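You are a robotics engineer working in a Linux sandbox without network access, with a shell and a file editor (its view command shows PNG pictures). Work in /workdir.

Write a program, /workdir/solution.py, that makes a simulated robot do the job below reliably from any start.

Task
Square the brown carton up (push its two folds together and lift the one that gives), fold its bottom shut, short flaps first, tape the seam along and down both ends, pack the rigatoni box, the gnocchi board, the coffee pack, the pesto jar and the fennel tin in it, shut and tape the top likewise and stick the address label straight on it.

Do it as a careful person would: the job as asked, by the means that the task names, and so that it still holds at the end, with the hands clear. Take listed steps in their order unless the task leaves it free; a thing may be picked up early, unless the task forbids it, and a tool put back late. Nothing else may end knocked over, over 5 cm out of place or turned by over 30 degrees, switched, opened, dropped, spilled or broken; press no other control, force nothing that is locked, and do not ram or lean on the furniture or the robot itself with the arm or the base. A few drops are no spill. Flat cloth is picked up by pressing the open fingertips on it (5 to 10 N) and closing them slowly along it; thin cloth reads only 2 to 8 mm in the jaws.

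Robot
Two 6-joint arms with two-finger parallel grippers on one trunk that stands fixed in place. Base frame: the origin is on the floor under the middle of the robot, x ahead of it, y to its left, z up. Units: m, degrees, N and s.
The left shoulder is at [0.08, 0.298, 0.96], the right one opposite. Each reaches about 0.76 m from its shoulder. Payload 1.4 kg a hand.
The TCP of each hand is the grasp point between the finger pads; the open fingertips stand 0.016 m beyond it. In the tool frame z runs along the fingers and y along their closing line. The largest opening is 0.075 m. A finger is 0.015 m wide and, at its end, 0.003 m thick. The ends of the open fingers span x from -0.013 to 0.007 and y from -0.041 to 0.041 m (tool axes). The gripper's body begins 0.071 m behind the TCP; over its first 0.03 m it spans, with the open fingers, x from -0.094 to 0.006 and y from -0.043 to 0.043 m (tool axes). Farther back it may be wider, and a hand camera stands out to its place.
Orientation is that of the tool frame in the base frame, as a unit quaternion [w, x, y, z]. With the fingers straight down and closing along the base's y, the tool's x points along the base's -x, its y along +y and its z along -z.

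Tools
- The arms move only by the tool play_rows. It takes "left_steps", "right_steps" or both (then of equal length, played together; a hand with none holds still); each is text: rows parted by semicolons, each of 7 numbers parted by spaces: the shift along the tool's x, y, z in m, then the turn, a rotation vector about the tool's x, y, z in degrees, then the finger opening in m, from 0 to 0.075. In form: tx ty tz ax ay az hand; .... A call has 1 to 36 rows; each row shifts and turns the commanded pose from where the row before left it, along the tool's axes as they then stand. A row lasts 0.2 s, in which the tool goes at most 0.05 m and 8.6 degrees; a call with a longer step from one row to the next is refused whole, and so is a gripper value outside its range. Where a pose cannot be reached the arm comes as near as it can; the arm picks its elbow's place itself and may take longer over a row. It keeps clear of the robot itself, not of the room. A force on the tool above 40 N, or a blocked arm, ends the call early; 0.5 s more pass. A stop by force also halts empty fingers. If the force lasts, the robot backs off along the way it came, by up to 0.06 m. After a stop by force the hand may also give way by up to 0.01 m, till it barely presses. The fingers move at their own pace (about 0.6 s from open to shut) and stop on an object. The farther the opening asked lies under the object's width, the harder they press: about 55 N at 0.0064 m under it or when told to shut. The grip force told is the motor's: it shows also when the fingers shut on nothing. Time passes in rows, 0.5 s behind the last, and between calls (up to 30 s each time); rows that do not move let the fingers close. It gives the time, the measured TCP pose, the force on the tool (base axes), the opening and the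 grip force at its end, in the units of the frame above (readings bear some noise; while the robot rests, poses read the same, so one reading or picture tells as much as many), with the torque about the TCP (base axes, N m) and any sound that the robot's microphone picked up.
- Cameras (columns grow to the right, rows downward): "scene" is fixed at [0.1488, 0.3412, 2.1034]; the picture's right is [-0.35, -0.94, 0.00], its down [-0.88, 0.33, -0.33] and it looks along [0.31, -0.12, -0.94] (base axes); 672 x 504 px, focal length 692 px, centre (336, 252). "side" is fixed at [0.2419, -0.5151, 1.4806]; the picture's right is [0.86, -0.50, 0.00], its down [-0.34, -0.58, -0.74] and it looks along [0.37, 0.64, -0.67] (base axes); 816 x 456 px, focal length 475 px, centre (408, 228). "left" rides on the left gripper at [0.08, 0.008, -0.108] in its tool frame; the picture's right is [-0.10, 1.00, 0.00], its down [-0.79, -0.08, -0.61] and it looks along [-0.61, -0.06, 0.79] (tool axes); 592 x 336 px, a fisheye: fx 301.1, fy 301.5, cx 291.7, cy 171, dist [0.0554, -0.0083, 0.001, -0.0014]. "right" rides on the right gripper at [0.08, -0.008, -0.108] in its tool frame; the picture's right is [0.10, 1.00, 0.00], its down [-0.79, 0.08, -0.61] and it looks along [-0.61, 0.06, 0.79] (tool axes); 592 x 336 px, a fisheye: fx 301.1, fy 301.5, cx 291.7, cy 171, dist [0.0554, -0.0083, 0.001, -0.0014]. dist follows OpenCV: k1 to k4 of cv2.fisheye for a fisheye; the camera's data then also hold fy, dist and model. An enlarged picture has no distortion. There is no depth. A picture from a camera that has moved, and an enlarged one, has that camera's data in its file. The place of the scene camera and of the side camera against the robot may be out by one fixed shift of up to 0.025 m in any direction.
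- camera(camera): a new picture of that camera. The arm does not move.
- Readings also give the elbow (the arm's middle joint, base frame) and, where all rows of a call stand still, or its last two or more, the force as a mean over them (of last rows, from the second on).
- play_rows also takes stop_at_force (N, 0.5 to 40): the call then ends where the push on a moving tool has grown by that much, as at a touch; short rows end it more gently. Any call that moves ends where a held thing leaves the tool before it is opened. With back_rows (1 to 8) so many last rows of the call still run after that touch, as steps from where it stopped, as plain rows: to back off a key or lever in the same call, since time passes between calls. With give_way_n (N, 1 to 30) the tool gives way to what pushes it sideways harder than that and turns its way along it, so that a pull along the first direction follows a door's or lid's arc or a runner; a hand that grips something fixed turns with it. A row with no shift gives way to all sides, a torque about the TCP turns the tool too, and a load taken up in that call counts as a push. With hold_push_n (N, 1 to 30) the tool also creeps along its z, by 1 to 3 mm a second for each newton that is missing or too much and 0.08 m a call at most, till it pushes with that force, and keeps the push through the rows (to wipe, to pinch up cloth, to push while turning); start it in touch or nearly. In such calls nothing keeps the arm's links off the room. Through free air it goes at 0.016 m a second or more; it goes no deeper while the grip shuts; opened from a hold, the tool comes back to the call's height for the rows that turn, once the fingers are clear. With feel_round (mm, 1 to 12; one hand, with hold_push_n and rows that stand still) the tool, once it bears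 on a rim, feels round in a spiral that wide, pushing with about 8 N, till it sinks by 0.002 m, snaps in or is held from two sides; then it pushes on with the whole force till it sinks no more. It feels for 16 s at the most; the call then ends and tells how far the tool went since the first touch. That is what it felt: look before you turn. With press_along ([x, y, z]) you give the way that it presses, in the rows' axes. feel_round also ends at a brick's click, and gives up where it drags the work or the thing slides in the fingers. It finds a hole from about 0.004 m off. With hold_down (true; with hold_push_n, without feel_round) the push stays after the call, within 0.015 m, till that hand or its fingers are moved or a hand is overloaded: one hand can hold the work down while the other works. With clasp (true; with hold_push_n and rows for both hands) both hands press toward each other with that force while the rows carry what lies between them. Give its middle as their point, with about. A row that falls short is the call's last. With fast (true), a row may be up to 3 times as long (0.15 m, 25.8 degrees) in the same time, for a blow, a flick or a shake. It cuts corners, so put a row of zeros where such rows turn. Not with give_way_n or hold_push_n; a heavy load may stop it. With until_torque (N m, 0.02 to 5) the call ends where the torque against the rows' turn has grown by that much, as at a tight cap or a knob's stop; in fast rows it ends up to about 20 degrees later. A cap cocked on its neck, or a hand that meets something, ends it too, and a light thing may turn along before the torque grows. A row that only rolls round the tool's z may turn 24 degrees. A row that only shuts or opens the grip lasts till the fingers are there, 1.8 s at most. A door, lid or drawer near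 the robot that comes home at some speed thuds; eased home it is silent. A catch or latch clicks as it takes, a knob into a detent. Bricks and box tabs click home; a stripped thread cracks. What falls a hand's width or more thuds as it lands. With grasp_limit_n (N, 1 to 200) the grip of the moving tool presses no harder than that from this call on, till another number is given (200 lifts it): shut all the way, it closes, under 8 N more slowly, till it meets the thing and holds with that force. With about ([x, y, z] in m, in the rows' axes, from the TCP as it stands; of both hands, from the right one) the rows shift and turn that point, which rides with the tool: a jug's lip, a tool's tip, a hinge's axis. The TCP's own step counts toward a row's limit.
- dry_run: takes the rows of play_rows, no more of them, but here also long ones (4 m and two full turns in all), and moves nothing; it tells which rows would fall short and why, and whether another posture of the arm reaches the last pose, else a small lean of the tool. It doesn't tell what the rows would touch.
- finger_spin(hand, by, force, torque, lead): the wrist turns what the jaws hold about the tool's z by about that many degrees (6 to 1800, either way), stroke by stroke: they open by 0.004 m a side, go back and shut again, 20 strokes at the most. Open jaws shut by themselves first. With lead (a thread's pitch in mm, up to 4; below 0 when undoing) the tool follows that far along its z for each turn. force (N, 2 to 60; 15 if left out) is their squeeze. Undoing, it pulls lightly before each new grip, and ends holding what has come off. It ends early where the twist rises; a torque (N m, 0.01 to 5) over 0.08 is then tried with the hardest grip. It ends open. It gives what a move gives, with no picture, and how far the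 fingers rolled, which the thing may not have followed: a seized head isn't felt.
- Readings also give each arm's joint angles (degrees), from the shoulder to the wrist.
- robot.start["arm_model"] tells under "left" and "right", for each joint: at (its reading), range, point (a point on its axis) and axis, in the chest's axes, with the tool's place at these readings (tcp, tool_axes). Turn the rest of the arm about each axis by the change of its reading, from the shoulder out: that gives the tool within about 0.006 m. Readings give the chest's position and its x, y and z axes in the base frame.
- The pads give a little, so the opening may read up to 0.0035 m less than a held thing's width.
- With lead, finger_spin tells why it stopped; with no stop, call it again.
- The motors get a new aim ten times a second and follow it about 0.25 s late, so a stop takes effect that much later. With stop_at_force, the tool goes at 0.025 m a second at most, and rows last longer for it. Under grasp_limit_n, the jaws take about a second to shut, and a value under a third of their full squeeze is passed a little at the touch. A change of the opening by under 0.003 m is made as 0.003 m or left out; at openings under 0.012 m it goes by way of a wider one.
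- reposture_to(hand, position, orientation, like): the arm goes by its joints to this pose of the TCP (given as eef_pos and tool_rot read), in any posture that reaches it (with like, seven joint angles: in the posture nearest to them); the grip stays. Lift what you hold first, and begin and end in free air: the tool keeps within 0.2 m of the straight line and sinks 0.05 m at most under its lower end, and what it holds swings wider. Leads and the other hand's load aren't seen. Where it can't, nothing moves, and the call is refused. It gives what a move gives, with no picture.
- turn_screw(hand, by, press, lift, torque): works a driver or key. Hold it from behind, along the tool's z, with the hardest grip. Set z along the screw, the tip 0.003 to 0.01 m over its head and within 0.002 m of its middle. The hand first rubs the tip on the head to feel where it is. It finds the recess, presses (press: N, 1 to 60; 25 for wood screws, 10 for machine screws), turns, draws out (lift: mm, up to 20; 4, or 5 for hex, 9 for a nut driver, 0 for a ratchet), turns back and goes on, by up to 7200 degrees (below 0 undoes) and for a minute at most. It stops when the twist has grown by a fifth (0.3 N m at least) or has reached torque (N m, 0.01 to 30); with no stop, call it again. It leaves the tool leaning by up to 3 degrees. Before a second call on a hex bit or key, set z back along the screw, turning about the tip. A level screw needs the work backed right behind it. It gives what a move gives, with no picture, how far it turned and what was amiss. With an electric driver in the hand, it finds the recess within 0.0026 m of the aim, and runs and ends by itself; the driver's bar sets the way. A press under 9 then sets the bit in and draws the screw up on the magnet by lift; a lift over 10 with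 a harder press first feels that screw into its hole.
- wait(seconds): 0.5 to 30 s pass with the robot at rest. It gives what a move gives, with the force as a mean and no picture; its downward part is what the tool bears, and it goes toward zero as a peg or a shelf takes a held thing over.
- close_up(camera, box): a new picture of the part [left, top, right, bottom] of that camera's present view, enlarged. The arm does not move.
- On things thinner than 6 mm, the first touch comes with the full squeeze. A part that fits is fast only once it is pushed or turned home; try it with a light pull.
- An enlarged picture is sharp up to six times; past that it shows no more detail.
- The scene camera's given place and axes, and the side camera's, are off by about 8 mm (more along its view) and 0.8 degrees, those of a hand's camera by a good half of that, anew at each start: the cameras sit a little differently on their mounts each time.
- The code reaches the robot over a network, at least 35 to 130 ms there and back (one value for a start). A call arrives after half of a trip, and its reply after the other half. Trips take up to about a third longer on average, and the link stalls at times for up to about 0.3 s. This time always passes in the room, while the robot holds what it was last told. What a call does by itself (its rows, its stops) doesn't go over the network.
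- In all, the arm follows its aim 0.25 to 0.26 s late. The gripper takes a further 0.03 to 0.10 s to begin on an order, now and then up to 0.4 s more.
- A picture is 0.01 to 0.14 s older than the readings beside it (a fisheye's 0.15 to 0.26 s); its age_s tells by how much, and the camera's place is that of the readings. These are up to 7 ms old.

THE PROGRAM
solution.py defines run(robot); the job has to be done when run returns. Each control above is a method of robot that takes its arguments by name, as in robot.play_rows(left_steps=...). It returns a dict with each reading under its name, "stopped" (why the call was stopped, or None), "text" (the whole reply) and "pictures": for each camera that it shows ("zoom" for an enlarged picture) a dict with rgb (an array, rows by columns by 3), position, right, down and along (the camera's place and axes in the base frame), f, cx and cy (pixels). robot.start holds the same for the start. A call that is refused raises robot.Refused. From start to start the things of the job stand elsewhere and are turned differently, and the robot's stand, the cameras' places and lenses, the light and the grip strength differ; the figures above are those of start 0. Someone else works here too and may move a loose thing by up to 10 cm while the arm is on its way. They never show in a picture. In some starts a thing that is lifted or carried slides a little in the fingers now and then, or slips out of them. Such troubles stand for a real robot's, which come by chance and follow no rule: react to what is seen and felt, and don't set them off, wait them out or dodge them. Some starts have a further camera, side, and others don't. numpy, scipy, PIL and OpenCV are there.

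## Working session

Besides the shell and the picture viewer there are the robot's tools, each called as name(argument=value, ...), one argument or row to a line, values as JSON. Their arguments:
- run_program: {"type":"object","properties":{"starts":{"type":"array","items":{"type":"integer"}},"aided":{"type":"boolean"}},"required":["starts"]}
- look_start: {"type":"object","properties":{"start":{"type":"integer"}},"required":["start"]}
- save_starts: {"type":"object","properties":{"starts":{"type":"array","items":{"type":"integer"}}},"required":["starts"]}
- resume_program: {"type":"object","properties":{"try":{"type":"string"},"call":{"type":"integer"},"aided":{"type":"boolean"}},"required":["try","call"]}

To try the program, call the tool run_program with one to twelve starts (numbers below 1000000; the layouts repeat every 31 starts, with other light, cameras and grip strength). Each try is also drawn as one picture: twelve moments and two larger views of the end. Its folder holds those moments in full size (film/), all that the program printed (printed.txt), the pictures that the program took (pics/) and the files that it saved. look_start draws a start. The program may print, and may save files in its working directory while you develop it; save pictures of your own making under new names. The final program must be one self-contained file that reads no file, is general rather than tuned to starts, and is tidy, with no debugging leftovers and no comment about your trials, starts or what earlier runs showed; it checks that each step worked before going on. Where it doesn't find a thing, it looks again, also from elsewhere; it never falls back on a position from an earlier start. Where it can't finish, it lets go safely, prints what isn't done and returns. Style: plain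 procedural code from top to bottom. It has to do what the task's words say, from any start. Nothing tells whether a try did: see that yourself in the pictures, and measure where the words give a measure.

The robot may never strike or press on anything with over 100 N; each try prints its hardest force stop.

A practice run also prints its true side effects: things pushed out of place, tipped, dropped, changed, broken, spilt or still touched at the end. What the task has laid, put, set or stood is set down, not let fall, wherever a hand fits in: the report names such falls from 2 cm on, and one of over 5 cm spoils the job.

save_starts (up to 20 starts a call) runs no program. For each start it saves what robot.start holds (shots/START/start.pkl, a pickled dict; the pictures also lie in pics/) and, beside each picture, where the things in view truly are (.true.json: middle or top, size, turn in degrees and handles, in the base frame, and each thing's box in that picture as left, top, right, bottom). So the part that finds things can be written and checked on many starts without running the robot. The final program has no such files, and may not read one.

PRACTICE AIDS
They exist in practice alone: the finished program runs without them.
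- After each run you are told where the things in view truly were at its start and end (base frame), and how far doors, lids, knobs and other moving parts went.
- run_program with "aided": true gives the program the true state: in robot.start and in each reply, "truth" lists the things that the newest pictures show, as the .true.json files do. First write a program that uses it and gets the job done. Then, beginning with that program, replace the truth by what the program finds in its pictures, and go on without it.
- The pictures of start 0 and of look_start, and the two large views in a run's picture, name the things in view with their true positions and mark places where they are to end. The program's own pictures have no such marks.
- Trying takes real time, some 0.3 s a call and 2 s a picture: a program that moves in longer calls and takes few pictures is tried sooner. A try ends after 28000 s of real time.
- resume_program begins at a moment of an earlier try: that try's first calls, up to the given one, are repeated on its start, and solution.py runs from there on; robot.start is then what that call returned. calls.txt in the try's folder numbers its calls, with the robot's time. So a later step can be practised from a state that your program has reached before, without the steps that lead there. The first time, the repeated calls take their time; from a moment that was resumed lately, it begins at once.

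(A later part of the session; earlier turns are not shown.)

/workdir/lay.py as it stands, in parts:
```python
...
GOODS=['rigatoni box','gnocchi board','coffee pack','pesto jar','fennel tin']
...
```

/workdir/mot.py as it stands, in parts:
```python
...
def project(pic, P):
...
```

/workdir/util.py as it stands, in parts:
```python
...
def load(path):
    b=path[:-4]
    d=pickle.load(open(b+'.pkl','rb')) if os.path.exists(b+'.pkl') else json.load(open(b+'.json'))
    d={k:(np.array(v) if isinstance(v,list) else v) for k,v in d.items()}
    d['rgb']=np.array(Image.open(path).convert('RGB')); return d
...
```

```bash
cd /workdir && cat e11.py e12.py e24.py e25.py
```

```text
def look(n,c=vec(0.41,-0.05,0.86)):
    shot(n,'side',c,0.40); angles(n)
def sin(a): return np.sin(np.radians(a))
def cos(a): return np.cos(np.radians(a))
def ramp(a,xs,ys): return float(np.interp(a,xs,ys))
def square(C):
    def L(a,f):
        shift=ramp(a,[65,95],[0,0.03])
        tl=ramp(a,[60,95],[12,38])
        return tip(C+vec(0,0.127-shift,ramp(a,[50,65],[0.001,0.007])),rx(-tl)@DOWN,0,-f*Y-ramp(a,[40,60],[4,0])*Z*(f>0))
    def Rr(a,f,up=0.006):
        s,c=sin(a),cos(a); shift=ramp(a,[65,95],[0,0.03])
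        el=np.degrees(np.arctan2(0.17*s,0.24+0.17*c)); R=ry(-12*min(1,a/60))@rx(ramp(a,[40,100],[-8,-30]))@DOWN
        fold=C+vec(0,-0.12-0.173*c-0.003*s-shift,0.003+0.173*s-0.003*c*(a>60))
        depth=ramp(a,[0,35,90,135],[0.006-up,0.012,0.016,0.026])
        return tip(fold+R@vec(0,-0.003-depth*0.16,depth),R,0,f*(rx(-el)@Y))
    l,r=L(2,0),Rr(2,0,0)
    play({'left':[(l.p+0.01*Y+0.06*Z,l.R,0),(l.p+0.004*Y+0.006*Z,l.R,0)],'right':[(r.p-0.012*Y+0.06*Z,r.R,0),(r.p-0.012*Y,r.R,0)]},step=0.025,rest=1)
    play({'left':[L(2,0.01)]},step=0.006)
    play({'left':[L(2,4),L(2,14),L(2,28)],'right':[Rr(2,5,0),Rr(2,14,0.002),Rr(2,28,0.010)]},step=0.008,rest=1)
    look('a0')
    arc=[(10,22),(20,16),(35,10),(50,8),(60,6),(70,5),(80,5),(90,4),(100,4)]
    play({'left':[L(a,f) for a,f in arc],'right':[Rr(a,f) for a,f in arc]},step=0.012,rest=1)
    look('a1'); mark('hundred')
    p,R=S.cmd['left'][:2]
    back=lambda k: Way(p-k*R@Z+0.5*k*Y,R)
    play({'left':[back(0.01),back(0.06),back(0.15)],'right':[Rr(104,3),Rr(110,3),Rr(116,3)]},step=0.015)
    look('a2')
    play({'right':[Rr(a,3) for a in (125,130,136,138)]},step=0.015,rest=5)
    look('a3')
    play({'right':[Rr(a,0) for a in range(130,59,-10)]},step=0.025,rest=1)
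    look('a4'); mark('free')
def run(robot):
    begin(robot); cal9()
    C=vec(0.41,-0.045,0.74)
    square(C)
def run(robot):
    restore(robot)
    c=vec(0.409-0.03,-0.069,0.828)
    play(both([hands(c+0.08*Z,30,I,0.19),hands(c,62,I,0.14)]),rest=1)
    look('b0'); mark('pre')
    play(both([hands(c,62,I,0.123),hands(c,62,I,0.123,7)]),step=0.006,rest=2)
    log('gap',tip_at('left')-tip_at('right'),force('left'),force('right')); look('b1')
    top=vec(0.42,-0.04,0.74+0.1415+0.03)
    play(both([hands(c+0.06*Z,55,I,0.123,7),hands(top+0.045*Z,30,I,0.123,7),hands(top+0.035*Z,-5,I,0.123,7)]),step=0.015,swing=5,rest=2)
    log('gap',tip_at('left')-tip_at('right'),force('left'),force('right')); look('b2'); mark('hang')
    play(both([hands(top,-5,I,0.123,7)]),step=0.008,rest=2); look('b3')
    play(both([hands(top,-5,I,0.123),hands(top,10,I,0.16)]),step=0.01,rest=2); look('b4'); mark('stand')
def run(robot):
    restore(robot); PEEK[0]=('wall','half','top','over','down','c0','c52','c62','c72','c82','up','back','STOP'); box=true_box()
    shift_carton(box,Box(vec(0.42,-0.12,box.c[2]),rz(48)))
    play({'left':[tip(vec(0.33,0.15,1.08),tool(-42,40),0.07)]})
    roll=vec(0.589,-0.493,0.769)+rz(10)@ROLL_MIDDLE
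    S.held=fetch_gun(roll,10); log('held',S.held); gun(); mark('gun')
    box=true_box(48); hold_flaps(box); mark('hold')
    S.box=box=lay_tape(box)
    end=0.1335; e=roller_along(box); log('e',e)
    play({'right':[gun_way(box,e,-0.062,42,-2),gun_way(box,e+0.006,-0.066,42)]},step=0.006); peek('c0')
    for al,off,up in ((52,0.008,-0.068),(62,0.012,-0.07),(72,0.015,-0.072),(82,0.018,-0.074),(82,0.03,-0.09)):
        play({'right':[gun_way(box,e+off,up,al)]},step=0.006,swing=4); peek('c%d'%al)
    play({'left':[beside_seam(box,0.004),beside_seam(box,0.05),drawn_back(beside_seam(box,0.05),0.15)]})
    play({'right':[gun_way(box,e+0.04,-0.03,70),gun_way(box,e+0.04,0.06,60)]}); peek('up'); mark('cut')
    shot('left1','left'); shot('right1','right')
    return_gun(roll,10,S.held); gun(); peek('back'); shot('scene1','scene',box.c,0.3); mark('back')
REST=vec(25,-55,130,75,90,0)
def joint_path(h,q1,grip=None,n=6):
    q0=solve_arm(h,*S.cmd[h][:2])[0]
    return [Way(*arm_points(h,q0+(np.array(q1)-q0)*(i+1)/n)[4:],grip) for i in range(n)]
def calposes(h,C,yaw,n):
    rng=np.random.default_rng(3+(h=='left')); s=SIDE[h]; L=[]
    e=rz(yaw+180)@X; d=rz(yaw+90)@X
    corners=[C+a*e+b*d for a,b in((0.12,0.142),(0.12,-0.142),(-0.29,-0.142),(-0.29,0.142))]
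    pts=np.concatenate([np.linspace(corners[i],corners[(i+1)%4],10) for i in range(4)])
    M=C-0.085*e
    while len(L)<n:
        p=M+vec(rng.uniform(-0.15,0.1),s*rng.uniform(-0.05,0.28),rng.uniform(0.15,0.3))
        az=np.degrees(np.arctan2(p[1]-0.3*s,p[0]-0.06))
        R=rz(az)@ry(-rng.uniform(-15,45))@rx(rng.uniform(-45,45))@DOWN@rz(rng.uniform(-100,100))
        q,m=solve_arm(h,p,R)
        if m<6 or p[0]>0.56 or p[0]<0.26: continue
        cam=p+R@vec(0.08,0.008*s,-0.108)
        if cam[2]<0.93 or cam[0]<0.2: continue
        pic=dict(position=cam,right=R@vec(-0.1*s,0.995,0),down=R@vec(-0.787,-0.08*s,-0.612),along=R@vec(-0.61,-0.06*s,0.79),f=301,cx=292,cy=171,model='fisheye',dist=[0.055,-0.008,0,0])
        uv=project(pic,pts); ok=(uv[:,0]>5)&(uv[:,0]<587)&(uv[:,1]>5)&((uv[:,1]<140)|((uv[:,1]<280)&((abs(uv[:,0]-292)>(uv[:,1]-60))|(abs(uv[:,0]-292)<60))))
        if (ok.reshape(4,10).sum(1)>=3).sum()<3 or ok.sum()<22: continue
        L.append(q)
    o=[L.pop(0)]
    while L: o.append(L.pop(np.argmin([np.abs(x-o[-1]).max() for x in L])))
    return o
def handpic(h,name,**k):
    p=call('camera',camera=h)['pictures'][h]; p.update(k,q=S.last[h+'_joint angles'],pose=read_pose(h),w=width(h),ft=np.r_[force(h),S.last[h+'_moment']]); save(p,name)
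def run(robot):
    begin(robot); STRICT[0]=False; TRUTH.update({t['name']:t for t in robot.start['truth']})
    play({h:joint_path(h,REST,0.075) for h in SIDE},step=0.04,rest=2)
    shot('scene','scene'); shot('side','side'); shot('scenez','scene',vec(0.5,0.22,0.76),0.33)
    for h in SIDE: handpic(h,'rest_'+h)
    T=dict(TRUTH); pickle.dump(T,open('truth.pkl','wb'))
    C=vec(*T['brown carton']['centre'][:2],0.74); yaw=T['brown carton']['yaw']
    shot('scenec','scene',C-0.085*rz(yaw+180)@X,0.33)
    for h in SIDE:
        for k,q in enumerate(calposes(h,C,yaw,11)):
            q0=solve_arm(h,*S.cmd[h][:2])[0]
            if k==0: play({h:joint_path(h,(q0+q)/2+vec(0,-10,-15,0,0,0),n=3)},step=0.04,swing=8)
            play({h:joint_path(h,q)},step=0.04,swing=8,rest=2)
            handpic(h,'c_%s_%02d'%(h,k),prev=q0,qcmd=q)
        play({h:joint_path(h,(REST+q)/2+vec(0,-10,-15,0,0,0),n=3)},step=0.04,swing=8)
        play({h:joint_path(h,REST)},step=0.04,swing=8)
    if abs(C[0]-0.41)+abs(C[1]+0.045)<0.003:
        for k,(R,g) in enumerate([(tool(-30),0.06),(tool(60),0.06),(tool(-30),0.0)]):
            play({'right':swing_path('right',Way(vec(0.42,-0.2,0.88),R,g))},rest=3); shot('geo%d'%k,'side',vec(0.42,-0.2,0.96),0.2)
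            pickle.dump(pose('right'),open('geo%d_pose.pkl'%k,'wb'))
    # label
    t=T['address label']; Lc=vec(*t['centre']); az=t['yaw']+90; u=rz(az)@X
    roll=max((90,-90),key=lambda r: solve_arm('right',Lc-0.045*u,tool(az,85,r))[1]); R=tool(az,85,roll)
    at=lambda back,up,g,R=R: tip(Lc-back*u+up*Z,R,g)
    log('label',Lc,az,roll,solve_arm('right',*at(0.038,0,0)[:2]),solve_arm('right',*at(0.15,0.1,0)[:2]))
    play({'right':swing_path('right',at(0.12,0.12,0.03))+[at(0.085,0.0,0.03)]},rest=1)
    handpic('right','l0')
    play({'right':[at(0.037,0,0.03)]},step=0.01,rest=1); handpic('right','l1')
    play({'right':[at(0.037,0,0)]},rest=4); shot('l2','side',Lc-0.05*u,0.16)
    play({'right':[at(0.06,0.008,0)]},step=0.006,rest=1); shot('l3','side',Lc-0.05*u,0.16); log(TRUTH['address label'],force('right'))
    play({'right':[at(0.14,0.03,0)]},step=0.01,rest=1); shot('l4','side',Lc-0.08*u,0.16); log(TRUTH['address label'],force('right'))
    play({'right':[at(0.17,0.07,0)]},step=0.01,rest=3); shot('l5','side',Lc-0.1*u,0.16); log(TRUTH['address label'],tip_at('right'),width('right')); handpic('right','l6')
    mark('label')
```

```bash
cd /workdir && cat cal.py cal2.py cal3.py cal4.py util.py lay.py col.py mont.py rs.sh tr.sh
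```

```text
from util import *
from scipy.optimize import least_squares
from scipy.ndimage import map_coordinates
def outline(C,yaw):
    """sample points: list of candidates (n,2,3), tangent, outward"""
    e=rz(yaw+180)@X; d=rz(yaw+90)@X
    segs=[]
    def add(a,b,a2,b2,out,n):
        t=(np.arange(n)+0.5)[:,None]/n
        f=lambda v: C+v[0]*e+v[1]*d+v[2]*Z
        A=f(a)+t*(f(b)-f(a)); B=f(a2)+t*(f(b2)-f(a2))
        segs.append((np.stack([A,B],1),np.tile(unit(f(b)-f(a)),(n,1)),np.tile(out,(n,1))))
    for s in (1,-1):
        add((-0.285,s*0.142,0.0135),(-0.125,s*0.142,0.0135),(-0.285,s*0.138,0.006),(-0.125,s*0.138,0.0002),s*d,14)
        add((-0.115,s*0.142,0.0135),(-0.055,s*0.142,0.0135),(-0.115,s*0.142,0.0),(-0.055,s*0.142,0.0),s*d,5)
        add((-0.04,s*0.138,0.013),(0.115,s*0.138,0.0067),(-0.04,s*0.142,0.0),(0.115,s*0.142,0.0),s*d,14)
        add((0.119,s*0.062,0.0065),(0.119,s*0.135,0.0065),(0.119,s*0.062,0.0),(0.119,s*0.135,0.0),e,7)
        add((-0.289,s*0.062,0.0135),(-0.289,s*0.135,0.0135),(-0.289,s*0.062,0.006),(-0.289,s*0.135,0.006),-e,7)
    add((0.1225,-0.05,0.0055),(0.1225,0.05,0.0055),(0.1225,-0.05,0.001),(0.1225,0.05,0.001),e,9)
    add((-0.2925,-0.05,0.0125),(-0.2925,0.05,0.0125),(-0.2925,-0.05,0.007),(-0.2925,0.05,0.007),-e,9)
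    return [np.concatenate(x) for x in zip(*segs)]
def measure(pic,model,reach):
    cand,tan,out=model
    uv=project(pic,cand); t=project(pic,cand[:,0]+0.002*tan)-uv[:,0]; t/=np.linalg.norm(t,axis=1)[:,None]
    n=np.stack([-t[:,1],t[:,0]],1); n*=np.sign(((project(pic,cand[:,0]+0.002*out)-uv[:,0])*n).sum(1))[:,None]
    k=((uv[:,1]-uv[:,0])*n).sum(1)>0; i=np.arange(len(k)); P=cand[i,k*1]; uv=uv[i,k*1]
    s=np.arange(-reach-6,reach+6.01,0.5); xy=uv[:,None]+s[None,:,None]*n[:,None]
    img=pic['f32']; prof=cv2.remap(img,xy[...,0].astype('f4')-0.5,xy[...,1].astype('f4')-0.5,cv2.INTER_LINEAR,borderValue=0)
    ch=(prof[...,0]-prof[...,2])/(prof.sum(-1)+20); B=prof[...,2]
    g=np.zeros_like(B); g[:,2:-2]=B[:,4:]-B[:,:-4]
    ok=np.zeros(B.shape,bool); ok[:,12:-12]=(ch[:,:-24]>0.13)&(ch[:,18:-6]<0.09)&(B[:,18:-6]>55)&(ch[:,24:]<0.08)
    g2=g*ok; j=g2.argmax(1); good=g2[i,j]>12; j=np.clip(j,1,len(s)-2)
    a,b,c=g[i,j-1],g[i,j],g[i,j+1]; off=s[j]+0.5*np.clip(0.5*(a-c)/(a-2*b+c-1e-6),-1,1)
    return P[good],(uv+off[:,None]*n)[good],n[good]
MASS=[(1.47,0.5),(0.98,0.5)]
def torques(h,q):
    sh,el,pi,wr_,tcp,R=arm_points(h,q); s=SIDE[h]; A=rz(-s*q[0]); ay=A@Y
    a5=s*A@ry(q[1]+q[2]+q[3]-180)@X
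    ms=[(1.47,(sh+el)/2),(0.98,(el+pi)/2),(0.47,(pi+wr_)/2),(0.4,wr_),(0.7,wr_+R@vec(0.004,0,0.07))]
    t=lambda o,ax,k: sum(np.cross(p-o,vec(0,0,-9.81*m))@ax for m,p in ms[k:])
    return vec(0,t(sh,ay,0),t(el,ay,1),t(pi,ay,2),t(wr_,a5,4),t(wr_,-s*R[:,2],4))
def campose(pic,h,dq,mount):
    q=pic['qq']; p0,R0=pic['pose']; p1,R1=arm_points(h,q)[4:]; p2,R2=arm_points(h,q+dq)[4:]
    Rt=R2@R1.T@R0; pt=p0+p2-p1
    M=R0.T@np.array([pic['right'],pic['down'],pic['along']]).T; c=R0.T@(pic['position']-p0)
    M=Rt@turn(mount[3:])@M
    return dict(pic,position=pt+Rt@(c+mount[:3]),right=M[:,0],down=M[:,1],along=M[:,2])
def freepose(pic,x):
    M=turn(x[3:])@np.array([pic['right'],pic['down'],pic['along']]).T
    return dict(pic,position=pic['position']+x[:3],right=M[:,0],down=M[:,1],along=M[:,2])
def resid(pic,m): return ((project(pic,m[0])-m[1])*m[2]).sum(1)
if __name__=='__main__':
  model=outline(vec(0.41,-0.045,0.74),-90)
  store={}
  for st in (9,40,71):
    for h in SIDE:
        pics=[load(f) for f in sorted(glob.glob(f'runs/008_start{st}/c_{h}_*.png'))]
        for p in pics: p['f32']=p['rgb'].astype('f4'); p['qq']=solve_arm(h,*p['pose'])[0]; p['tau']=torques(h,p['qq'])
        ms=[]
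        for p in pics:
            x=np.zeros(6)
            for reach in (30,20,10,5,3):
                m=measure(freepose(p,x),model,reach)
                x=least_squares(lambda x: np.r_[resid(freepose(p,x),m),x[:3]/0.02,x[3:]/5],x,loss='soft_l1',f_scale=0.5).x
            ms.append(m); p['rms']=np.sqrt(np.median(resid(freepose(p,x),m)**2)); p['x']=x
        store[st,h]=([{k:v for k,v in p.items() if k not in('rgb','f32')} for p in pics],ms)
        print(st,h,[(len(m[0]),round(float(p['rms']),2)) for p,m in zip(pics,ms)])
  pickle.dump(store,open('cal.pkl','wb'))
from cal import *
store={}
for st in (9,0,3,5,7,10,14,19,24,28):
    T=pickle.load(open(f'runs/048_start{st}/truth.pkl','rb'))
    c=T['brown carton']; C=vec(*c['centre'][:2],0.74); yaw=c['yaw']
    pv=[(vec(*T[k]['pivot'])) for k in T if k.endswith('back wall')]
    if pv: d=C-pv[0]; yaw=np.degrees(np.arctan2(d[1],d[0]))-180
    model=outline(C,yaw)
    for h in SIDE:
        pics=[load(f) for f in sorted(glob.glob(f'runs/048_start{st}/c_{h}_*.png'))]
        for p in pics: p['f32']=p['rgb'].astype('f4'); p['qq']=solve_arm(h,*p['pose'])[0]; p['tau']=torques(h,p['qq'])
        ms=[]
        for p in pics:
            x=np.zeros(6)
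            for reach in (30,20,10,5,3):
                m=measure(freepose(p,x),model,reach)
                x=least_squares(lambda x: np.r_[resid(freepose(p,x),m),x[:3]/0.02,x[3:]/5],x,loss='soft_l1',f_scale=0.5).x
            ms.append(m); p['rms']=np.sqrt(np.median(resid(freepose(p,x),m)**2)); p['x']=x
        store[st,h]=([{k:v for k,v in p.items() if k not in('rgb','f32')} for p in pics],ms)
        print(st,h,round(yaw,1),[(len(m[0]),round(float(p['rms']),2)) for p,m in zip(pics,ms)])
pickle.dump(store,open('cal2.pkl','wb'))
from cal import *
store=pickle.load(open('cal2.pkl','rb'))
D={}
def axes(h,q):
    sh,el,pi,w,tcp,R=arm_points(h,q); s=SIDE[h]; A=rz(-s*q[0]); ay=A@Y
    return [(vec(0.06,0.3*s,0.96),-s*Z),(sh,ay),(el,ay),(pi,ay),(w,s*A@ry(q[1]+q[2]+q[3]-180)@X),(w,-s*R[:,2])],(sh,el,pi,w,tcp,R,A)
for key,(pics,ms) in store.items():
    h=key[1]; L=[]
    for p,m in zip(pics,ms):
        f=lambda x: resid(freepose(p,x),m)
        o=least_squares(lambda x: np.r_[f(x),x[:3]/0.1,x[3:]/20],p['x'],loss='cauchy',f_scale=0.3,x_scale=[.003]*3+[1]*3)
        r=f(o.x); w=1/(1+(r/0.4)**2); J=np.array([(f(o.x+d)-r)/d.sum() for d in np.diag([1e-4]*3+[0.01]*3)]).T
        H=J.T@(J*w[:,None])/w.sum()
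        if p['rms']>0.3: continue
        ax,pts=axes(h,p['qq']); c=p['position']
        rot=lambda o_,a: np.r_[np.radians(1)*np.cross(a,c-o_),a]
        tr=lambda a: np.r_[0.001*a,0,0,0]
        Jq=np.array([rot(*a) for a in ax]).T; sh,el,pi,w_,tcp,R,A=pts
        mount=np.array([tr(R[:,i]) for i in range(3)]+[rot(c,R[:,i]) for i in range(3)]).T
        base=np.array([tr(a) for a in(X,Y,Z)]+[rot(ax[0][0],a) for a in (X,Y)]).T
        ln=np.array([tr(unit(el-sh)),tr(unit(pi-el)),tr(unit(w_-pi)),tr(A@X),tr(A@Y)]).T
        tw=np.array([rot(sh,A@X),rot(sh,unit(el-sh)),rot(el,np.cross(A@Y,unit(el-sh))),rot(el,unit(pi-el)),rot(pi,np.cross(A@Y,unit(pi-el))),rot(pi,unit(w_-pi)),rot(w_,np.cross(ax[4][1],ax[5][1]))]).T
        q=p['qq']; 
        L.append(dict(x=o.x,H=H,tcp=tcp,c=c,q=q,F=dict(off=(Jq,2),jt=(np.array([rot(tcp,a[1]) for a in ax]).T,2),jt3=(np.array([rot(tcp,a[1]) for a in ax[3:]]).T,2),tt=(np.array([rot(tcp,R[:,i]) for i in range(3)]).T,2),bt=(np.array([rot(tcp,a) for a in (X,Y,Z)]).T,2),tr=(base[:,:3],8),trA=(np.array([tr(A@a) for a in (X,Y,Z)]).T,8),trT=(np.array([tr(R@a) for a in (X,Y,Z)]).T,8),mount=(mount,np.r_[[5]*3,[0.5]*3]),base=(base,np.r_[[3]*3,.3,.3]),len=(ln,3),tw=(tw,0.5),
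          dirn=(Jq*np.sign(p['qcmd']-p['prev']),0.2),lag=(Jq*np.clip(p['qcmd']-q,-1,1),0.5),sag=((Jq*p['tau']/vec(1,8,5,1.5,1,0.3))[:,1:],0.5),gsign=((Jq*np.tanh(p['tau']/0.1))[:,3:],0.3),
          h1=(np.hstack([Jq*sin(q),Jq*cos(q)]),1),h2=(np.hstack([Jq*sin(2*q),Jq*cos(2*q)]),0.5),gain=(Jq*(q-vec(0,0,100,50,90,0))/60,1))))
    if len(L)>=8: D[key]=L
def fit(L,names,sig=0.15):
    A=[np.hstack([d['F'][n][0]*d['F'][n][1] for n in names]) for d in L]
    H=np.eye(A[0].shape[1])+sum(a.T@d['H']@a for a,d in zip(A,L))/sig**2*4; g=sum(a.T@d['H']@d['x'] for a,d in zip(A,L))/sig**2*4
    return np.linalg.solve(H,g),A
def score(names):
    e=[];cv=[]
    for key,L in D.items():
        x,A=fit(L,names); e.append(np.sqrt(np.mean([(a@x-d['x'])@d['H']@(a@x-d['x']) for a,d in zip(A,L)])))
        c=[]
        for i,d in enumerate(L):
            y,_=fit(L[:i]+L[i+1:],names); r=A[i]@y-d['x']; c.append(r@d['H']@r)
        cv.append(np.sqrt(np.mean(c)))
    print('%-40s fit %.2f cv %.2f max %.2f'%(' '.join(names),np.mean(e),np.mean(cv),np.max(cv)))
if __name__=='__main__':
  b=['off','mount']; score(b)
  for n in ('base','len','tw','dirn','lag','sag','gsign','h1','h2','gain'): score(b+[n])
  for n in ('base','len','tw','lag','sag','gsign','h1','h2','gain'): score(b+['dirn',n])
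  score(b+['dirn','sag','gain']);score(b+['dirn','sag','h1']);score(b+['dirn','sag','h1','base','len','tw'])
from cal3 import *
def pooled(shared,perhand,own,show=True):
    keys=list(D); d0=D[keys[0]][0]
    n=lambda names: sum(d0['F'][k][0].shape[1] for k in names)
    ns,nh,no=n(shared),n(perhand),n(own); N=ns+2*nh+len(keys)*no
    cat=lambda d,names: np.hstack([d['F'][k][0]*d['F'][k][1] for k in names]) if names else np.zeros((6,0))
    H=np.eye(N); g=np.zeros(N); As=[]
    for i,key in enumerate(keys):
        for d in D[key]:
            a=np.zeros((6,N)); a[:,:ns]=cat(d,shared); j=ns+nh*(key[1]=='right'); a[:,j:j+nh]=cat(d,perhand); j=ns+2*nh+i*no; a[:,j:j+no]=cat(d,own)
            H+=a.T@d['H']@a*20; g+=a.T@d['H']@d['x']*20; As.append((a,d))
    x=np.linalg.solve(H,g); print(shared,perhand,own,'fit %.2f'%np.sqrt(np.mean([(a@x-d['x'])@d['H']@(a@x-d['x']) for a,d in As])))
    def pr(names,v,tag):
        j=0; s=tag
        for k in names:
            m=d0['F'][k][0].shape[1]; s+=' %s %s'%(k,(v[j:j+m]*d0['F'][k][1]).round(2 if tag in 'SLR' else 1)); j+=m
        print('   ',s.replace('  ',' '))
    if show:
        pr(shared,x[:ns],'S'); pr(perhand,x[ns:],'L'); pr(perhand,x[ns+nh:],'R')
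    if show>1:
        for i,key in enumerate(keys): pr(own,x[ns+2*nh+i*no:],str(key))
for own in (['off','mount','tr'],['off','mount','trA'],['off','mount','jt3'],['off','mount','jt'],['off','mount','bt'],['jt','mount'],['jt','mount','tr'],['jt3','mount','tr'],['tt','mount','tr'],['off','mount','jt3','tr']):
    pooled(['dirn','sag','len'],[],own,0)
import json,pickle,glob,cv2,sys,os
import numpy as np
from PIL import Image
for _f in open('/workdir/parts.txt').read().split(): exec(open('/workdir/'+_f).read())
np.set_printoptions(precision=4, suppress=True, linewidth=200)
def load(path):
    b=path[:-4]
    d=pickle.load(open(b+'.pkl','rb')) if os.path.exists(b+'.pkl') else json.load(open(b+'.json'))
    d={k:(np.array(v) if isinstance(v,list) else v) for k,v in d.items()}
    d['rgb']=np.array(Image.open(path).convert('RGB')); return d
def rect(pic,o,ex,ey,nx,ny,res,grid=0.01):
    """image whose columns run along ex from o, rows along -ey (ey up)"""
    u,v=np.meshgrid(np.arange(nx),np.arange(ny))
    P=o+u[...,None]*res*ex+(ny-1-v[...,None])*res*ey
    m=project(pic,P).astype(np.float32)
    im=cv2.remap(pic['rgb'],m[...,0],m[...,1],cv2.INTER_LINEAR)
    if grid:
        g=int(round(grid/res))
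        for i in range(0,nx,g):
            for j in range(ny-1,-1,-g): cv2.circle(im,(i,j),2 if (i//g)%5==0 and ((ny-1-j)//g)%5==0 else 1,(0,255,0),-1)
    return im
def wr(path,im): Image.fromarray(np.ascontiguousarray(im)).save(path)
def last(): return sorted(glob.glob('/workdir/runs/*'),key=lambda s:int(os.path.basename(s).split('_')[0]))[-1]
from util import *
def things(n):
    f=glob.glob('shots/%d/pics/*.true.json'%n); T={}
    for x in f: T.update({t['name']:t for t in json.load(open(x))['things']})
    if 'brown carton' not in T and 'brown carton inside' in T:
        t=T['brown carton inside']; T['brown carton']={'centre':vec(*t['top'][:2],0.742)+rz(t['yaw']+90)@vec(0.05,0,0),'yaw':t['yaw'],'guess':1}
    return T
def corners(c,yaw,a0,a1,b0,b1):
    R=rz(yaw)[:2,:2]; return np.array([np.array(c[:2])+R@v for v in [(a0,b0),(a1,b0),(a1,b1),(a0,b1)]])
GOODS=['rigatoni box','gnocchi board','coffee pack','pesto jar','fennel tin']
def draw(n,sc=300):
    T=things(n); W,H=int(1.3*sc),int(0.85*sc); im=np.full((H,W,3),255,np.uint8)
    px=lambda P: np.round(np.stack([(0.6-P[...,1])*sc,(0.95-P[...,0])*sc],-1)).astype(np.int32)
    for x in np.arange(0.2,0.91,0.1): cv2.line(im,tuple(px(vec(x,0.6))),tuple(px(vec(x,-0.7))),(225,225,225))
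    for y in np.arange(-0.6,0.61,0.1): cv2.line(im,tuple(px(vec(0.1,y))),tuple(px(vec(0.95,y))),(225,225,225) if abs(y)>0.01 else (150,150,150))
    c=T['brown carton']; cv2.fillPoly(im,[px(corners(c['centre'],c['yaw'],-0.12,0.29,-0.142,0.142))],(210,170,120))
    for g in GOODS:
        if g not in T: continue
        t=T[g]; s=t['size']; cv2.fillPoly(im,[px(corners(t['centre'],t['yaw'],-s[0]/2,s[0]/2,-s[1]/2,s[1]/2))],(0,130,0))
    for g,col in (('red tape gun',(220,0,0)),('address label',(0,0,0))):
        if g not in T: continue
        t=T[g]; s=t['size']; cv2.polylines(im,[px(corners(t['centre'],t['yaw'],-s[0]/2,s[0]/2,-s[1]/2,s[1]/2))],True,col,2)
    cv2.putText(im,str(n),(5,20),0,0.7,(0,0,255),2)
    return im
if __name__=='__main__':
    ims=[draw(n,240) for n in range(31)]; ims+= [np.zeros_like(ims[0])]*4
    wr('v/m.png',np.vstack([np.hstack(ims[5*i:5*i+5]) for i in range(7)]))
from util import *
exec(open('x.py').read())
def unproj(pic,u,v,z):
    d=pic['along']+pic['right']*(u-pic['cx'])/pic['f']+pic['down']*(v-pic['cy'])/pic['f']
    return pic['position']+d*(z-pic['position'][2])/d[2]
def seg(a,b,r,n=None):
    n=n or max(2,int(np.linalg.norm(b-a)/0.025)+2)
    r=np.broadcast_to(r,(2,)); t=np.linspace(0,1,n)[:,None]
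    return np.hstack([a+t*(b-a),r[0]+t*(r[1]-r[0])])
HAND=np.vstack([seg(vec(-0.044,0,-0.166),vec(-0.044,0,-0.10),0.042),seg(vec(-0.075,0,-0.09),vec(-0.015,0,-0.09),0.04),seg(vec(-0.044,0,-0.06),vec(-0.003,0,0.01),(0.04,0.008)),seg(vec(0.0,0,-0.12),vec(0.08,0,-0.108),(0.01,0.02))])
def balls(hand,p,R):
    q,m=solve_arm(hand,p,R); s,e,pi,w,_,_=arm_points(hand,q)
    H=HAND.copy(); H[:,:3]=p+H[:,:3]@R.T
    return np.vstack([seg(s,e,0.042),seg(e,pi,(0.055,0.04)),seg(pi,w,0.045),H]),m,q
GUN=np.vstack([seg(vec(-0.29,0.036,0),vec(-0.17,0.036,0),0.02),[[-0.106,0.06,0,0.06]],seg(vec(-0.16,0.03,-0.01),vec(-0.01,0.005,0),0.025)])
def gunballs(o,Rg):
    G=GUN.copy(); G[:,:3]=o+G[:,:3]@Rg.T; return G
def gap(A,B): return (np.linalg.norm(A[:,None,:3]-B[None,:,:3],axis=2)-A[:,None,3]-B[None,:,3]).min()
def boxgap(A,c,F,half):
    d=np.abs((A[:,:3]-c)@F)-half
    return (np.linalg.norm(np.maximum(d,0),axis=1)+np.minimum(d.max(1),0)-A[:,3]).min()
def body(A): return min(boxgap(A[6:] if len(A)>40 else A,vec(0,0,0.86),np.eye(3),vec(0.15,0.44,0.033)),gap(A,seg(vec(-0.05,0,0.9),vec(-0.05,0,1.6),0.025)))
def gunR(az,al,lean=0):
    m=rz(az)@X; f=-(cos(al)*m+sin(al)*Z); u=rz(az)@Y
    return turn(lean*m)@np.array([f,np.cross(u,f),u]).T
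if __name__=='__main__':
    pic=load('shots/9/pics/000_scene.png')
    for uv in ((233,468),(672,265),(520,480),(650,337)): print(uv,unproj(pic,*uv,0.893))
import sys
from PIL import Image
out=sys.argv[1]; nc=int(sys.argv[2]); fs=sys.argv[3:]
sc=1.0
if fs[0].startswith('s='): sc=float(fs[0][2:]); fs=fs[1:]
ims=[Image.open(f).convert('RGB') for f in fs]
ims=[i.resize((int(i.width*sc),int(i.height*sc)),Image.LANCZOS) for i in ims]
w=max(i.width for i in ims); h=max(i.height for i in ims)
W=Image.new('RGB',(w*nc,h*((len(ims)+nc-1)//nc)))
for k,i in enumerate(ims): W.paste(i,((k%nc)*w,(k//nc)*h))
W.save(out)
#!/bin/bash
# summary of last run + montage: rs.sh ntrace cols scale [glob]
cd /workdir; ./sh.sh ${1:-0} | grep -v play_rows | sed "s/'centre': //; s/'yaw': //; s/'tilt': //; s/ [lrbf]tf=-\?[01]\.[0-9]//g; s/ bw=[0-9.]*//; s/ rw=[0-9.]*//" | cut -c1-170
R=$(python3 -c "from util import *;print(last())"); python3 mont.py v/m.png ${2:-4} s=${3:-0.6} $R/${4:-p[0-9]*.png}
#!/bin/bash
# compact trace: tr.sh from to [rundir]
R=${3:-$(python3 -c "from util import *;print(last())")}
awk -v a=$1 -v b=$2 '/^[0-9]/{p=($1>=a && $1<=b)} p' $R/trace.txt | sed 's/ q \[.*//; s/{}//; s/ real=[0-9.]*//' | grep -v 'close_up\|camera' | cut -c1-170 | paste -sd' ' | sed 's/ \([0-9]* \(play_rows\|wait\|reposture_to\)\)/\n\1/g; s/play_rows//g; s/  */ /g; s/\. / /g; s/\.\]/]/g; s/\[ /[/g; s/ ff \[-\?0 -\?0 -\?0\]//g; s/!! None//g'
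```

```bash
cd /workdir && ls runs | tail -30; ls runs/048_start9; ls shots/9 shots/9/pics; python3 -c "
import json
print(json.dumps(json.load(open('shots/9/pics/000_scene.true.json')),indent=None)[:6000])"; df -h . | tail -1; free -m; python3 -c "import cv2,scipy,numpy; print(cv2.__version__,scipy.__version__,numpy.__version__)"
```

```text
028_start9
029_start9
030_start9
031_start9
032_start9
033_start9
034_start9
035_start9
036_start9
037_start9
038_start9
039_start9
040_start9
041_start9
042_start9
043_start9
044_start9
045_start9
046_start9
047_start9
048_start0
048_start10
048_start14
048_start19
048_start24
048_start28
048_start3
048_start5
048_start7
048_start9
c_left_00.pkl
c_left_00.png
c_left_01.pkl
c_left_01.png
c_left_02.pkl
c_left_02.png
c_left_03.pkl
c_left_03.png
c_left_04.pkl
c_left_04.png
c_left_05.pkl
c_left_05.png
c_left_06.pkl
c_left_06.png
c_left_07.pkl
c_left_07.png
c_left_08.pkl
c_left_08.png
c_left_09.pkl
c_left_09.png
c_left_10.pkl
c_left_10.png
c_right_00.pkl
c_right_00.png
c_right_01.pkl
c_right_01.png
c_right_02.pkl
c_right_02.png
c_right_03.pkl
c_right_03.png
c_right_04.pkl
c_right_04.png
c_right_05.pkl
c_right_05.png
c_right_06.pkl
c_right_06.png
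c_right_07.pkl
c_right_07.png
c_right_08.pkl
c_right_08.png
c_right_09.pkl
c_right_09.png
c_right_10.pkl
c_right_10.png
calls.txt
film
film.png
geo0.pkl
geo0.png
geo0_pose.pkl
geo1.pkl
geo1.png
geo1_pose.pkl
geo2.pkl
geo2.png
geo2_pose.pkl
l0.pkl
l0.png
l1.pkl
l1.png
l2.pkl
l2.png
l3.pkl
l3.png
l4.pkl
l4.png
l5.pkl
l5.png
l6.pkl
l6.png
log.txt
mark_label.pkl
pics
printed.txt
rest_left.pkl
rest_left.png
rest_right.pkl
rest_right.png
scene.pkl
scene.png
scenec.pkl
scenec.png
scenez.pkl
scenez.png
side.pkl
side.png
solution.py
states.pkl
trace.txt
truth.pkl
shots/9:
pics
start.pkl

shots/9/pics:
000_left.json
000_left.png
000_left.true.json
000_right.json
000_right.png
000_right.true.json
000_scene.json
000_scene.png
000_scene.true.json
000_side.json
000_side.png
000_side.true.json
{"time_s": 0.0, "things": [{"name": "brown carton", "centre": [0.41, -0.045, 0.742], "size": [0.24, 0.111, 0.004], "yaw": -90.0, "tilt": 0, "foot_top_z": [0.74, 0.743]}, {"name": "rigatoni box", "centre": [0.591, 0.324, 0.761], "size": [0.125, 0.052, 0.042], "yaw": 10.0, "tilt": 0, "foot_top_z": [0.74, 0.782], "box": [177, 195, 236, 264]}, {"name": "brown carton inside", "top": [0.36, -0.045, 0.828], "size": [0.228, 0.158], "yaw": -90.0}, {"name": "gnocchi board", "centre": [0.455, 0.44, 0.748], "size": [0.12, 0.052, 0.016], "yaw": 12.0, "tilt": 0, "foot_top_z": [0.74, 0.756], "box": [151, 285, 208, 350]}, {"name": "coffee pack", "centre": [0.386, 0.341, 0.76], "size": [0.085, 0.05, 0.04], "yaw": -20.0, "tilt": 0, "foot_top_z": [0.74, 0.78], "box": [223, 306, 254, 352]}, {"name": "pesto jar", "centre": [0.605, 0.144, 0.766], "size": [0.05, 0.05, 0.053], "yaw": 67.0, "tilt": 0, "foot_top_z": [0.74, 0.793], "box": [274, 171, 301, 202]}, {"name": "fennel tin", "centre": [0.623, 0.008, 0.76], "size":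 [0.054, 0.054, 0.04], "yaw": -145.0, "tilt": 0, "foot_top_z": [0.74, 0.78], "box": [332, 138, 359, 169]}, {"name": "address label", "centre": [0.635, -0.3, 0.815], "size": [0.076, 0.114, 0.0], "yaw": -90.0, "tilt": 0, "foot_top_z": [0.814, 0.816], "box": [456, 46, 516, 109]}, {"name": "red tape gun", "centre": [0.439, -0.466, 0.769], "size": [0.307, 0.125, 0.058], "yaw": 10.0, "tilt": 0, "foot_top_z": [0.74, 0.798], "handles": [[0.35, -0.499, 0.769]], "box": [551, 60, 658, 199]}, {"name": "brown carton right bottom flap", "centre": [0.315, -0.25, 0.745], "handles": [[0.28, -0.223, 0.744]], "moves": "turns", "axis": [0.0, 1.0, -0.03], "pivot": [0.358, -0.25, 0.745], "now": -0.0, "shut_open": [90.0, 0.0]}, {"name": "brown carton back bottom flap", "centre": [0.311, -0.215, 0.752], "handles": [[0.276, -0.254, 0.752]], "moves": "turns", "axis": [0.0, -1.0, 0.0], "pivot": [0.354, -0.215, 0.752], "now": 0.0, "shut_open": [90.0, 0.0], "box": [451, 205, 575, 291]}, {"name": "brown carton left bottom flap", "centre": [0.315, -0.01, 0.749], "handles": [[0.28, -0.037, 0.75]], "moves": "turns", "axis": [0.0, -1.0, 0.03], "pivot": [0.358, -0.01, 0.749], "now": 0.0, "shut_open": [90.0, 0.0], "box": [372, 251, 466, 325]}, {"name": "brown carton right wall", "centre": [0.41, -0.25, 0.745], "moves": "turns", "axis": [-1.0, 0.0, 0.0], "pivot": [0.41, -0.165, 0.743], "now": 2.0, "shut_open": [90.0, 0.0]}, {"name": "brown carton left wall", "centre": [0.41, -0.01, 0.749], "moves": "turns", "axis": [-1.0, 0.0, 0.0], "pivot": [0.41, -0.095, 0.75], "now": 2.0, "shut_open": [90.0, 0.0], "box": [348, 204, 448, 287]}, {"name": "brown carton back wall", "centre": [0.41, -0.215, 0.752], "moves": "turns", "axis": [-1.0, 0.0, 0.0], "pivot": [0.41, -0.335, 0.75], "now": 178.0, "shut_open": [90.0, 0.0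], "box": [424, 156, 556, 253]}, {"name": "brown carton front bottom flap", "centre": [0.311, -0.045, 0.742], "handles": [[0.276, -0.006, 0.742]], "moves": "turns", "axis": [0.0, 1.0, 0.0], "pivot": [0.354, -0.045, 0.742], "now": 0.0, "shut_open": [90.0, 0.0], "box": [374, 253, 469, 327]}]}
/dev/vda        252G  2.5G   79G   4% /
               total        used        free      shared  buff/cache   available
Mem:            3984         234        3830          13          86        3750
Swap:              0           0           0
4.12.0 1.16.1 2.3.5
```

```bash
cd /workdir && python3 mont.py v/m.png 3 s=0.75 runs/048_start{9,0,3,5,7,10,14,19,24}/scene.png
```

```text
(no output)
```

View /workdir/v/m.png

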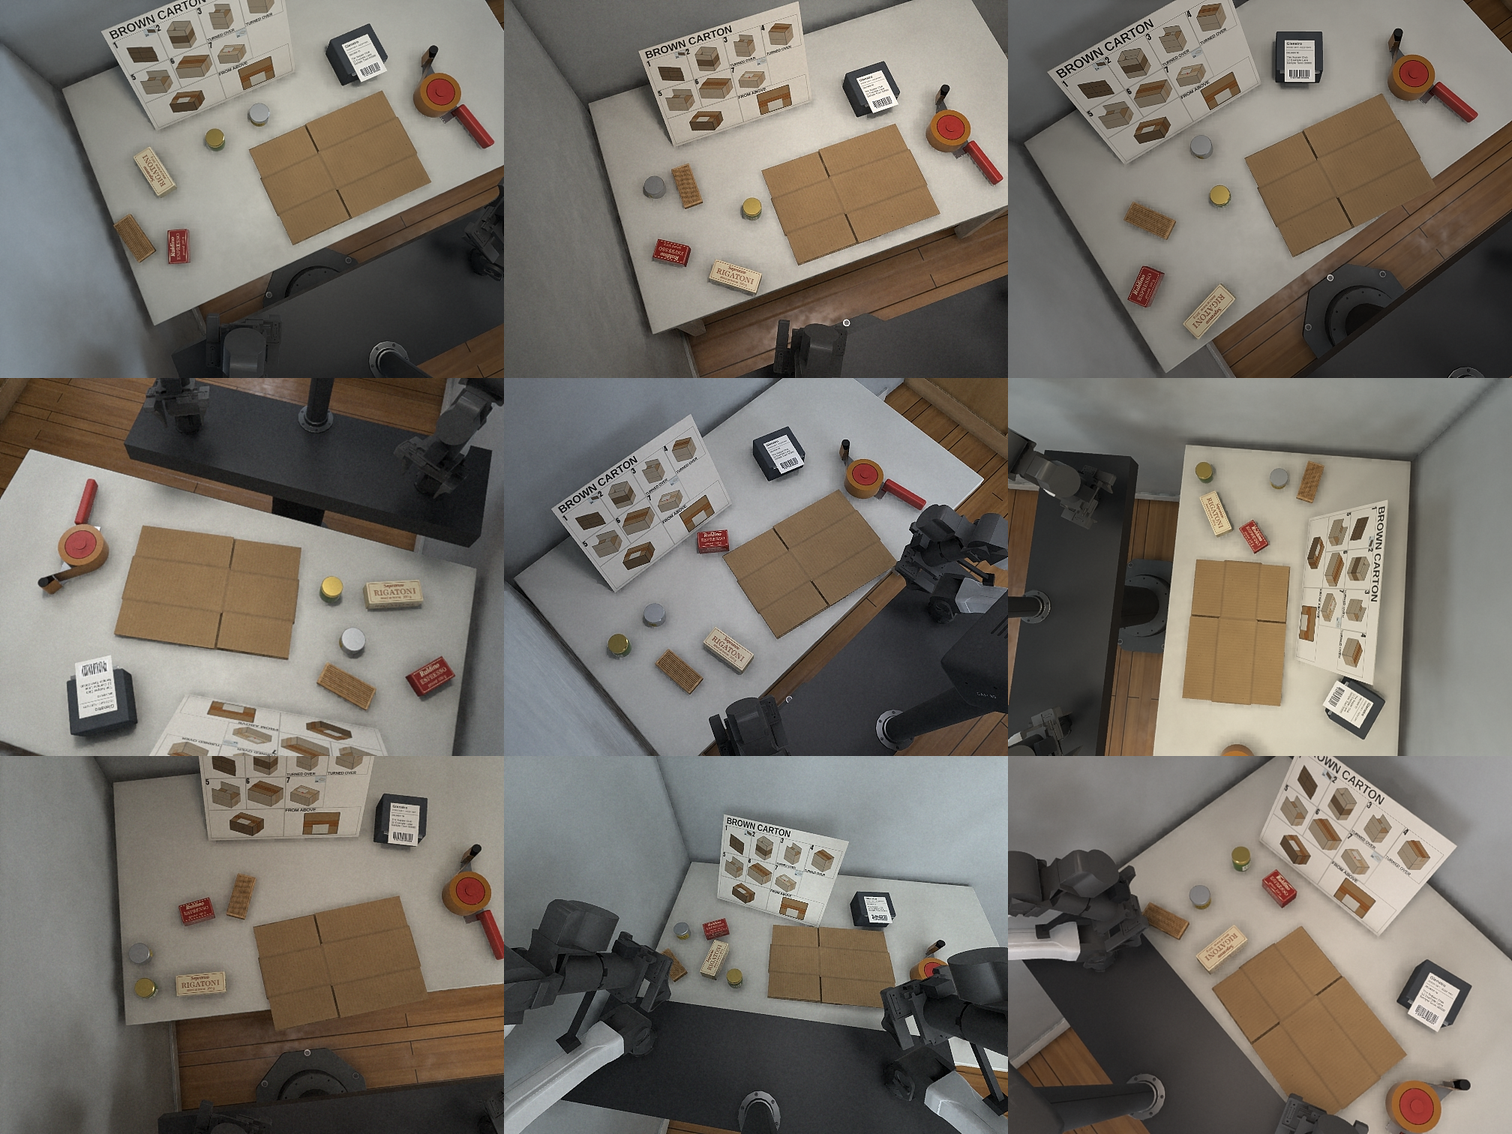

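```bash
cd /workdir && cat > t.py <<'E'
from util import *
from lay import GOODS
def samp(p,P):
    uv=project(p,P); H,W=p['rgb'].shape[:2]; ok=(uv[:,0]>2)&(uv[:,0]<W-2)&(uv[:,1]>2)&(uv[:,1]<H-2)
    return p['rgb'][uv[ok,1].astype(int),uv[ok,0].astype(int)].astype(float)
G=np.stack(np.meshgrid(np.arange(0.33,0.68,0.01),np.arange(-0.5,0.44,0.01),[0.74]),-1).reshape(-1,3)
def white(p):
    c=samp(p,G)
    if len(c)<20: return np.zeros(3)
    return np.median(c[c[:,2]>=np.percentile(c[:,2],65)],0)
for st in (9,0,3,5,7,10,14,19,24,28):
    d=f'runs/048_start{st}/'
    s=''
    for n in ('scene','scenez','scenec','c_left_00','c_left_04','c_left_08','c_right_00','c_right_04','c_right_08'):
        w=white(load(d+n+'.png')); s+=' %3d/%.2f/%.2f'%(w[1],w[0]/w[1],w[2]/w[1])
    print(st,s)
p=load('runs/048_start9/scenez.png'); print({k:v for k,v in p.items() if k!='rgb'},p['rgb'].shape)
p=load('runs/048_start9/c_left_00.png'); print({k:v for k,v in p.items() if k!='rgb'},p['rgb'].shape)
E
python3 t.py; python3 mont.py v/m.png 4 s=0.6 runs/048_start{9,0,14}/c_{left,right}_0{0,4}.png
```

```text
9  174/1.01/0.94 158/1.01/0.94 159/1.01/0.95 170/1.01/0.94 166/1.01/0.93 176/1.00/0.94 201/0.99/0.94 203/0.98/0.95 193/0.98/0.95
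0  188/1.03/0.94 176/1.04/0.94 179/1.04/0.94 185/1.02/0.95 208/1.01/0.95 185/1.02/0.94 186/1.08/0.92 185/1.07/0.93 187/1.07/0.93
3  152/1.03/0.95 140/1.03/0.95 143/1.03/0.95 168/1.02/0.94 157/1.03/0.94 164/1.02/0.94 180/1.01/0.93 185/1.01/0.94 175/1.02/0.93
5  184/1.01/0.96 150/1.01/0.95 155/1.01/0.96 187/1.05/0.94 177/1.06/0.93 176/1.06/0.93 183/1.05/0.93 193/1.04/0.94 182/1.04/0.93
7  163/1.00/1.01 136/0.99/0.99 152/0.99/1.01 172/0.99/1.02 169/1.00/1.02 192/0.99/1.03 181/1.02/0.99 171/1.01/1.00 175/1.01/1.01
10  190/1.05/0.88 165/1.04/0.88 167/1.05/0.88 216/1.00/0.92 212/1.01/0.91 195/1.02/0.89 158/1.02/0.91 182/1.01/0.91 191/1.02/0.91
14  144/1.06/0.92 131/1.06/0.90 138/1.05/0.91 159/1.03/0.93 159/1.03/0.92 130/1.04/0.91 133/1.06/0.89 132/1.07/0.90 143/1.06/0.90
19  160/0.99/0.96 154/0.99/0.96 162/0.99/0.97 141/1.01/0.95 134/1.00/0.95 128/1.01/0.95 168/1.05/0.92 176/1.05/0.91 193/1.03/0.93
24  180/1.07/0.93 153/1.07/0.93 163/1.07/0.93 214/1.01/0.93 207/1.02/0.94 194/1.02/0.92 186/1.04/0.94 187/1.05/0.93 209/1.03/0.94
28  144/1.03/0.88 131/1.04/0.87 137/1.03/0.87 193/1.04/0.90 151/1.05/0.90 170/1.05/0.90 162/1.06/0.90 155/1.06/0.90 157/1.06/0.90
{'position': array([0.2753, 0.1854, 1.7955]), 'right': array([-0.4108, -0.9117,  0.    ]), 'down': array([-0.8987,  0.405 , -0.1686]), 'along': array([ 0.1537, -0.0692, -0.9857]), 'f': 1076.4, 'cx': 463.7, 'cy': 266.3, 'age_s': 0.086} (504, 672, 3)
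{'position': array([0.3945, 0.2453, 1.1024]), 'right': array([ 0.9963, -0.0805,  0.0285]), 'down': array([-0.068 , -0.5441,  0.8363]), 'along': array([-0.0518, -0.8352, -0.5475]), 'f': 301.1, 'cx': 291.7, 'cy': 171.0, 'fy': 301.5, 'dist': array([ 0.0554, -0.0083,  0.001 , -0.0014]), 'model': 'fisheye', 'age_s': 0.186, 'prev': array([ 25.    , -55.    , 129.9992,  75.0008,  90.    ,  -0.    ]), 'qcmd': array([ 24.8296,  18.5769,  71.4037,  81.9503,  72.3667, -63.5111]), 'q': array([ 24.9,  19.1,   0. ,  70.6,  82. ,  72.8, -63.1]), 'pose': (array([0.3873, 0.1349, 1.0261]), array([[-0.0114,  0.9999,  0.0005],
       [ 0.9447,  0.0109, -0.3278],
       [-0.3278, -0.0033, -0.9447]])), 'w': 0.0751, 'ft': array([-4.48,  1.39, -3.41, -0.01, -0.04,  0.03])} (336, 592, 3)
```

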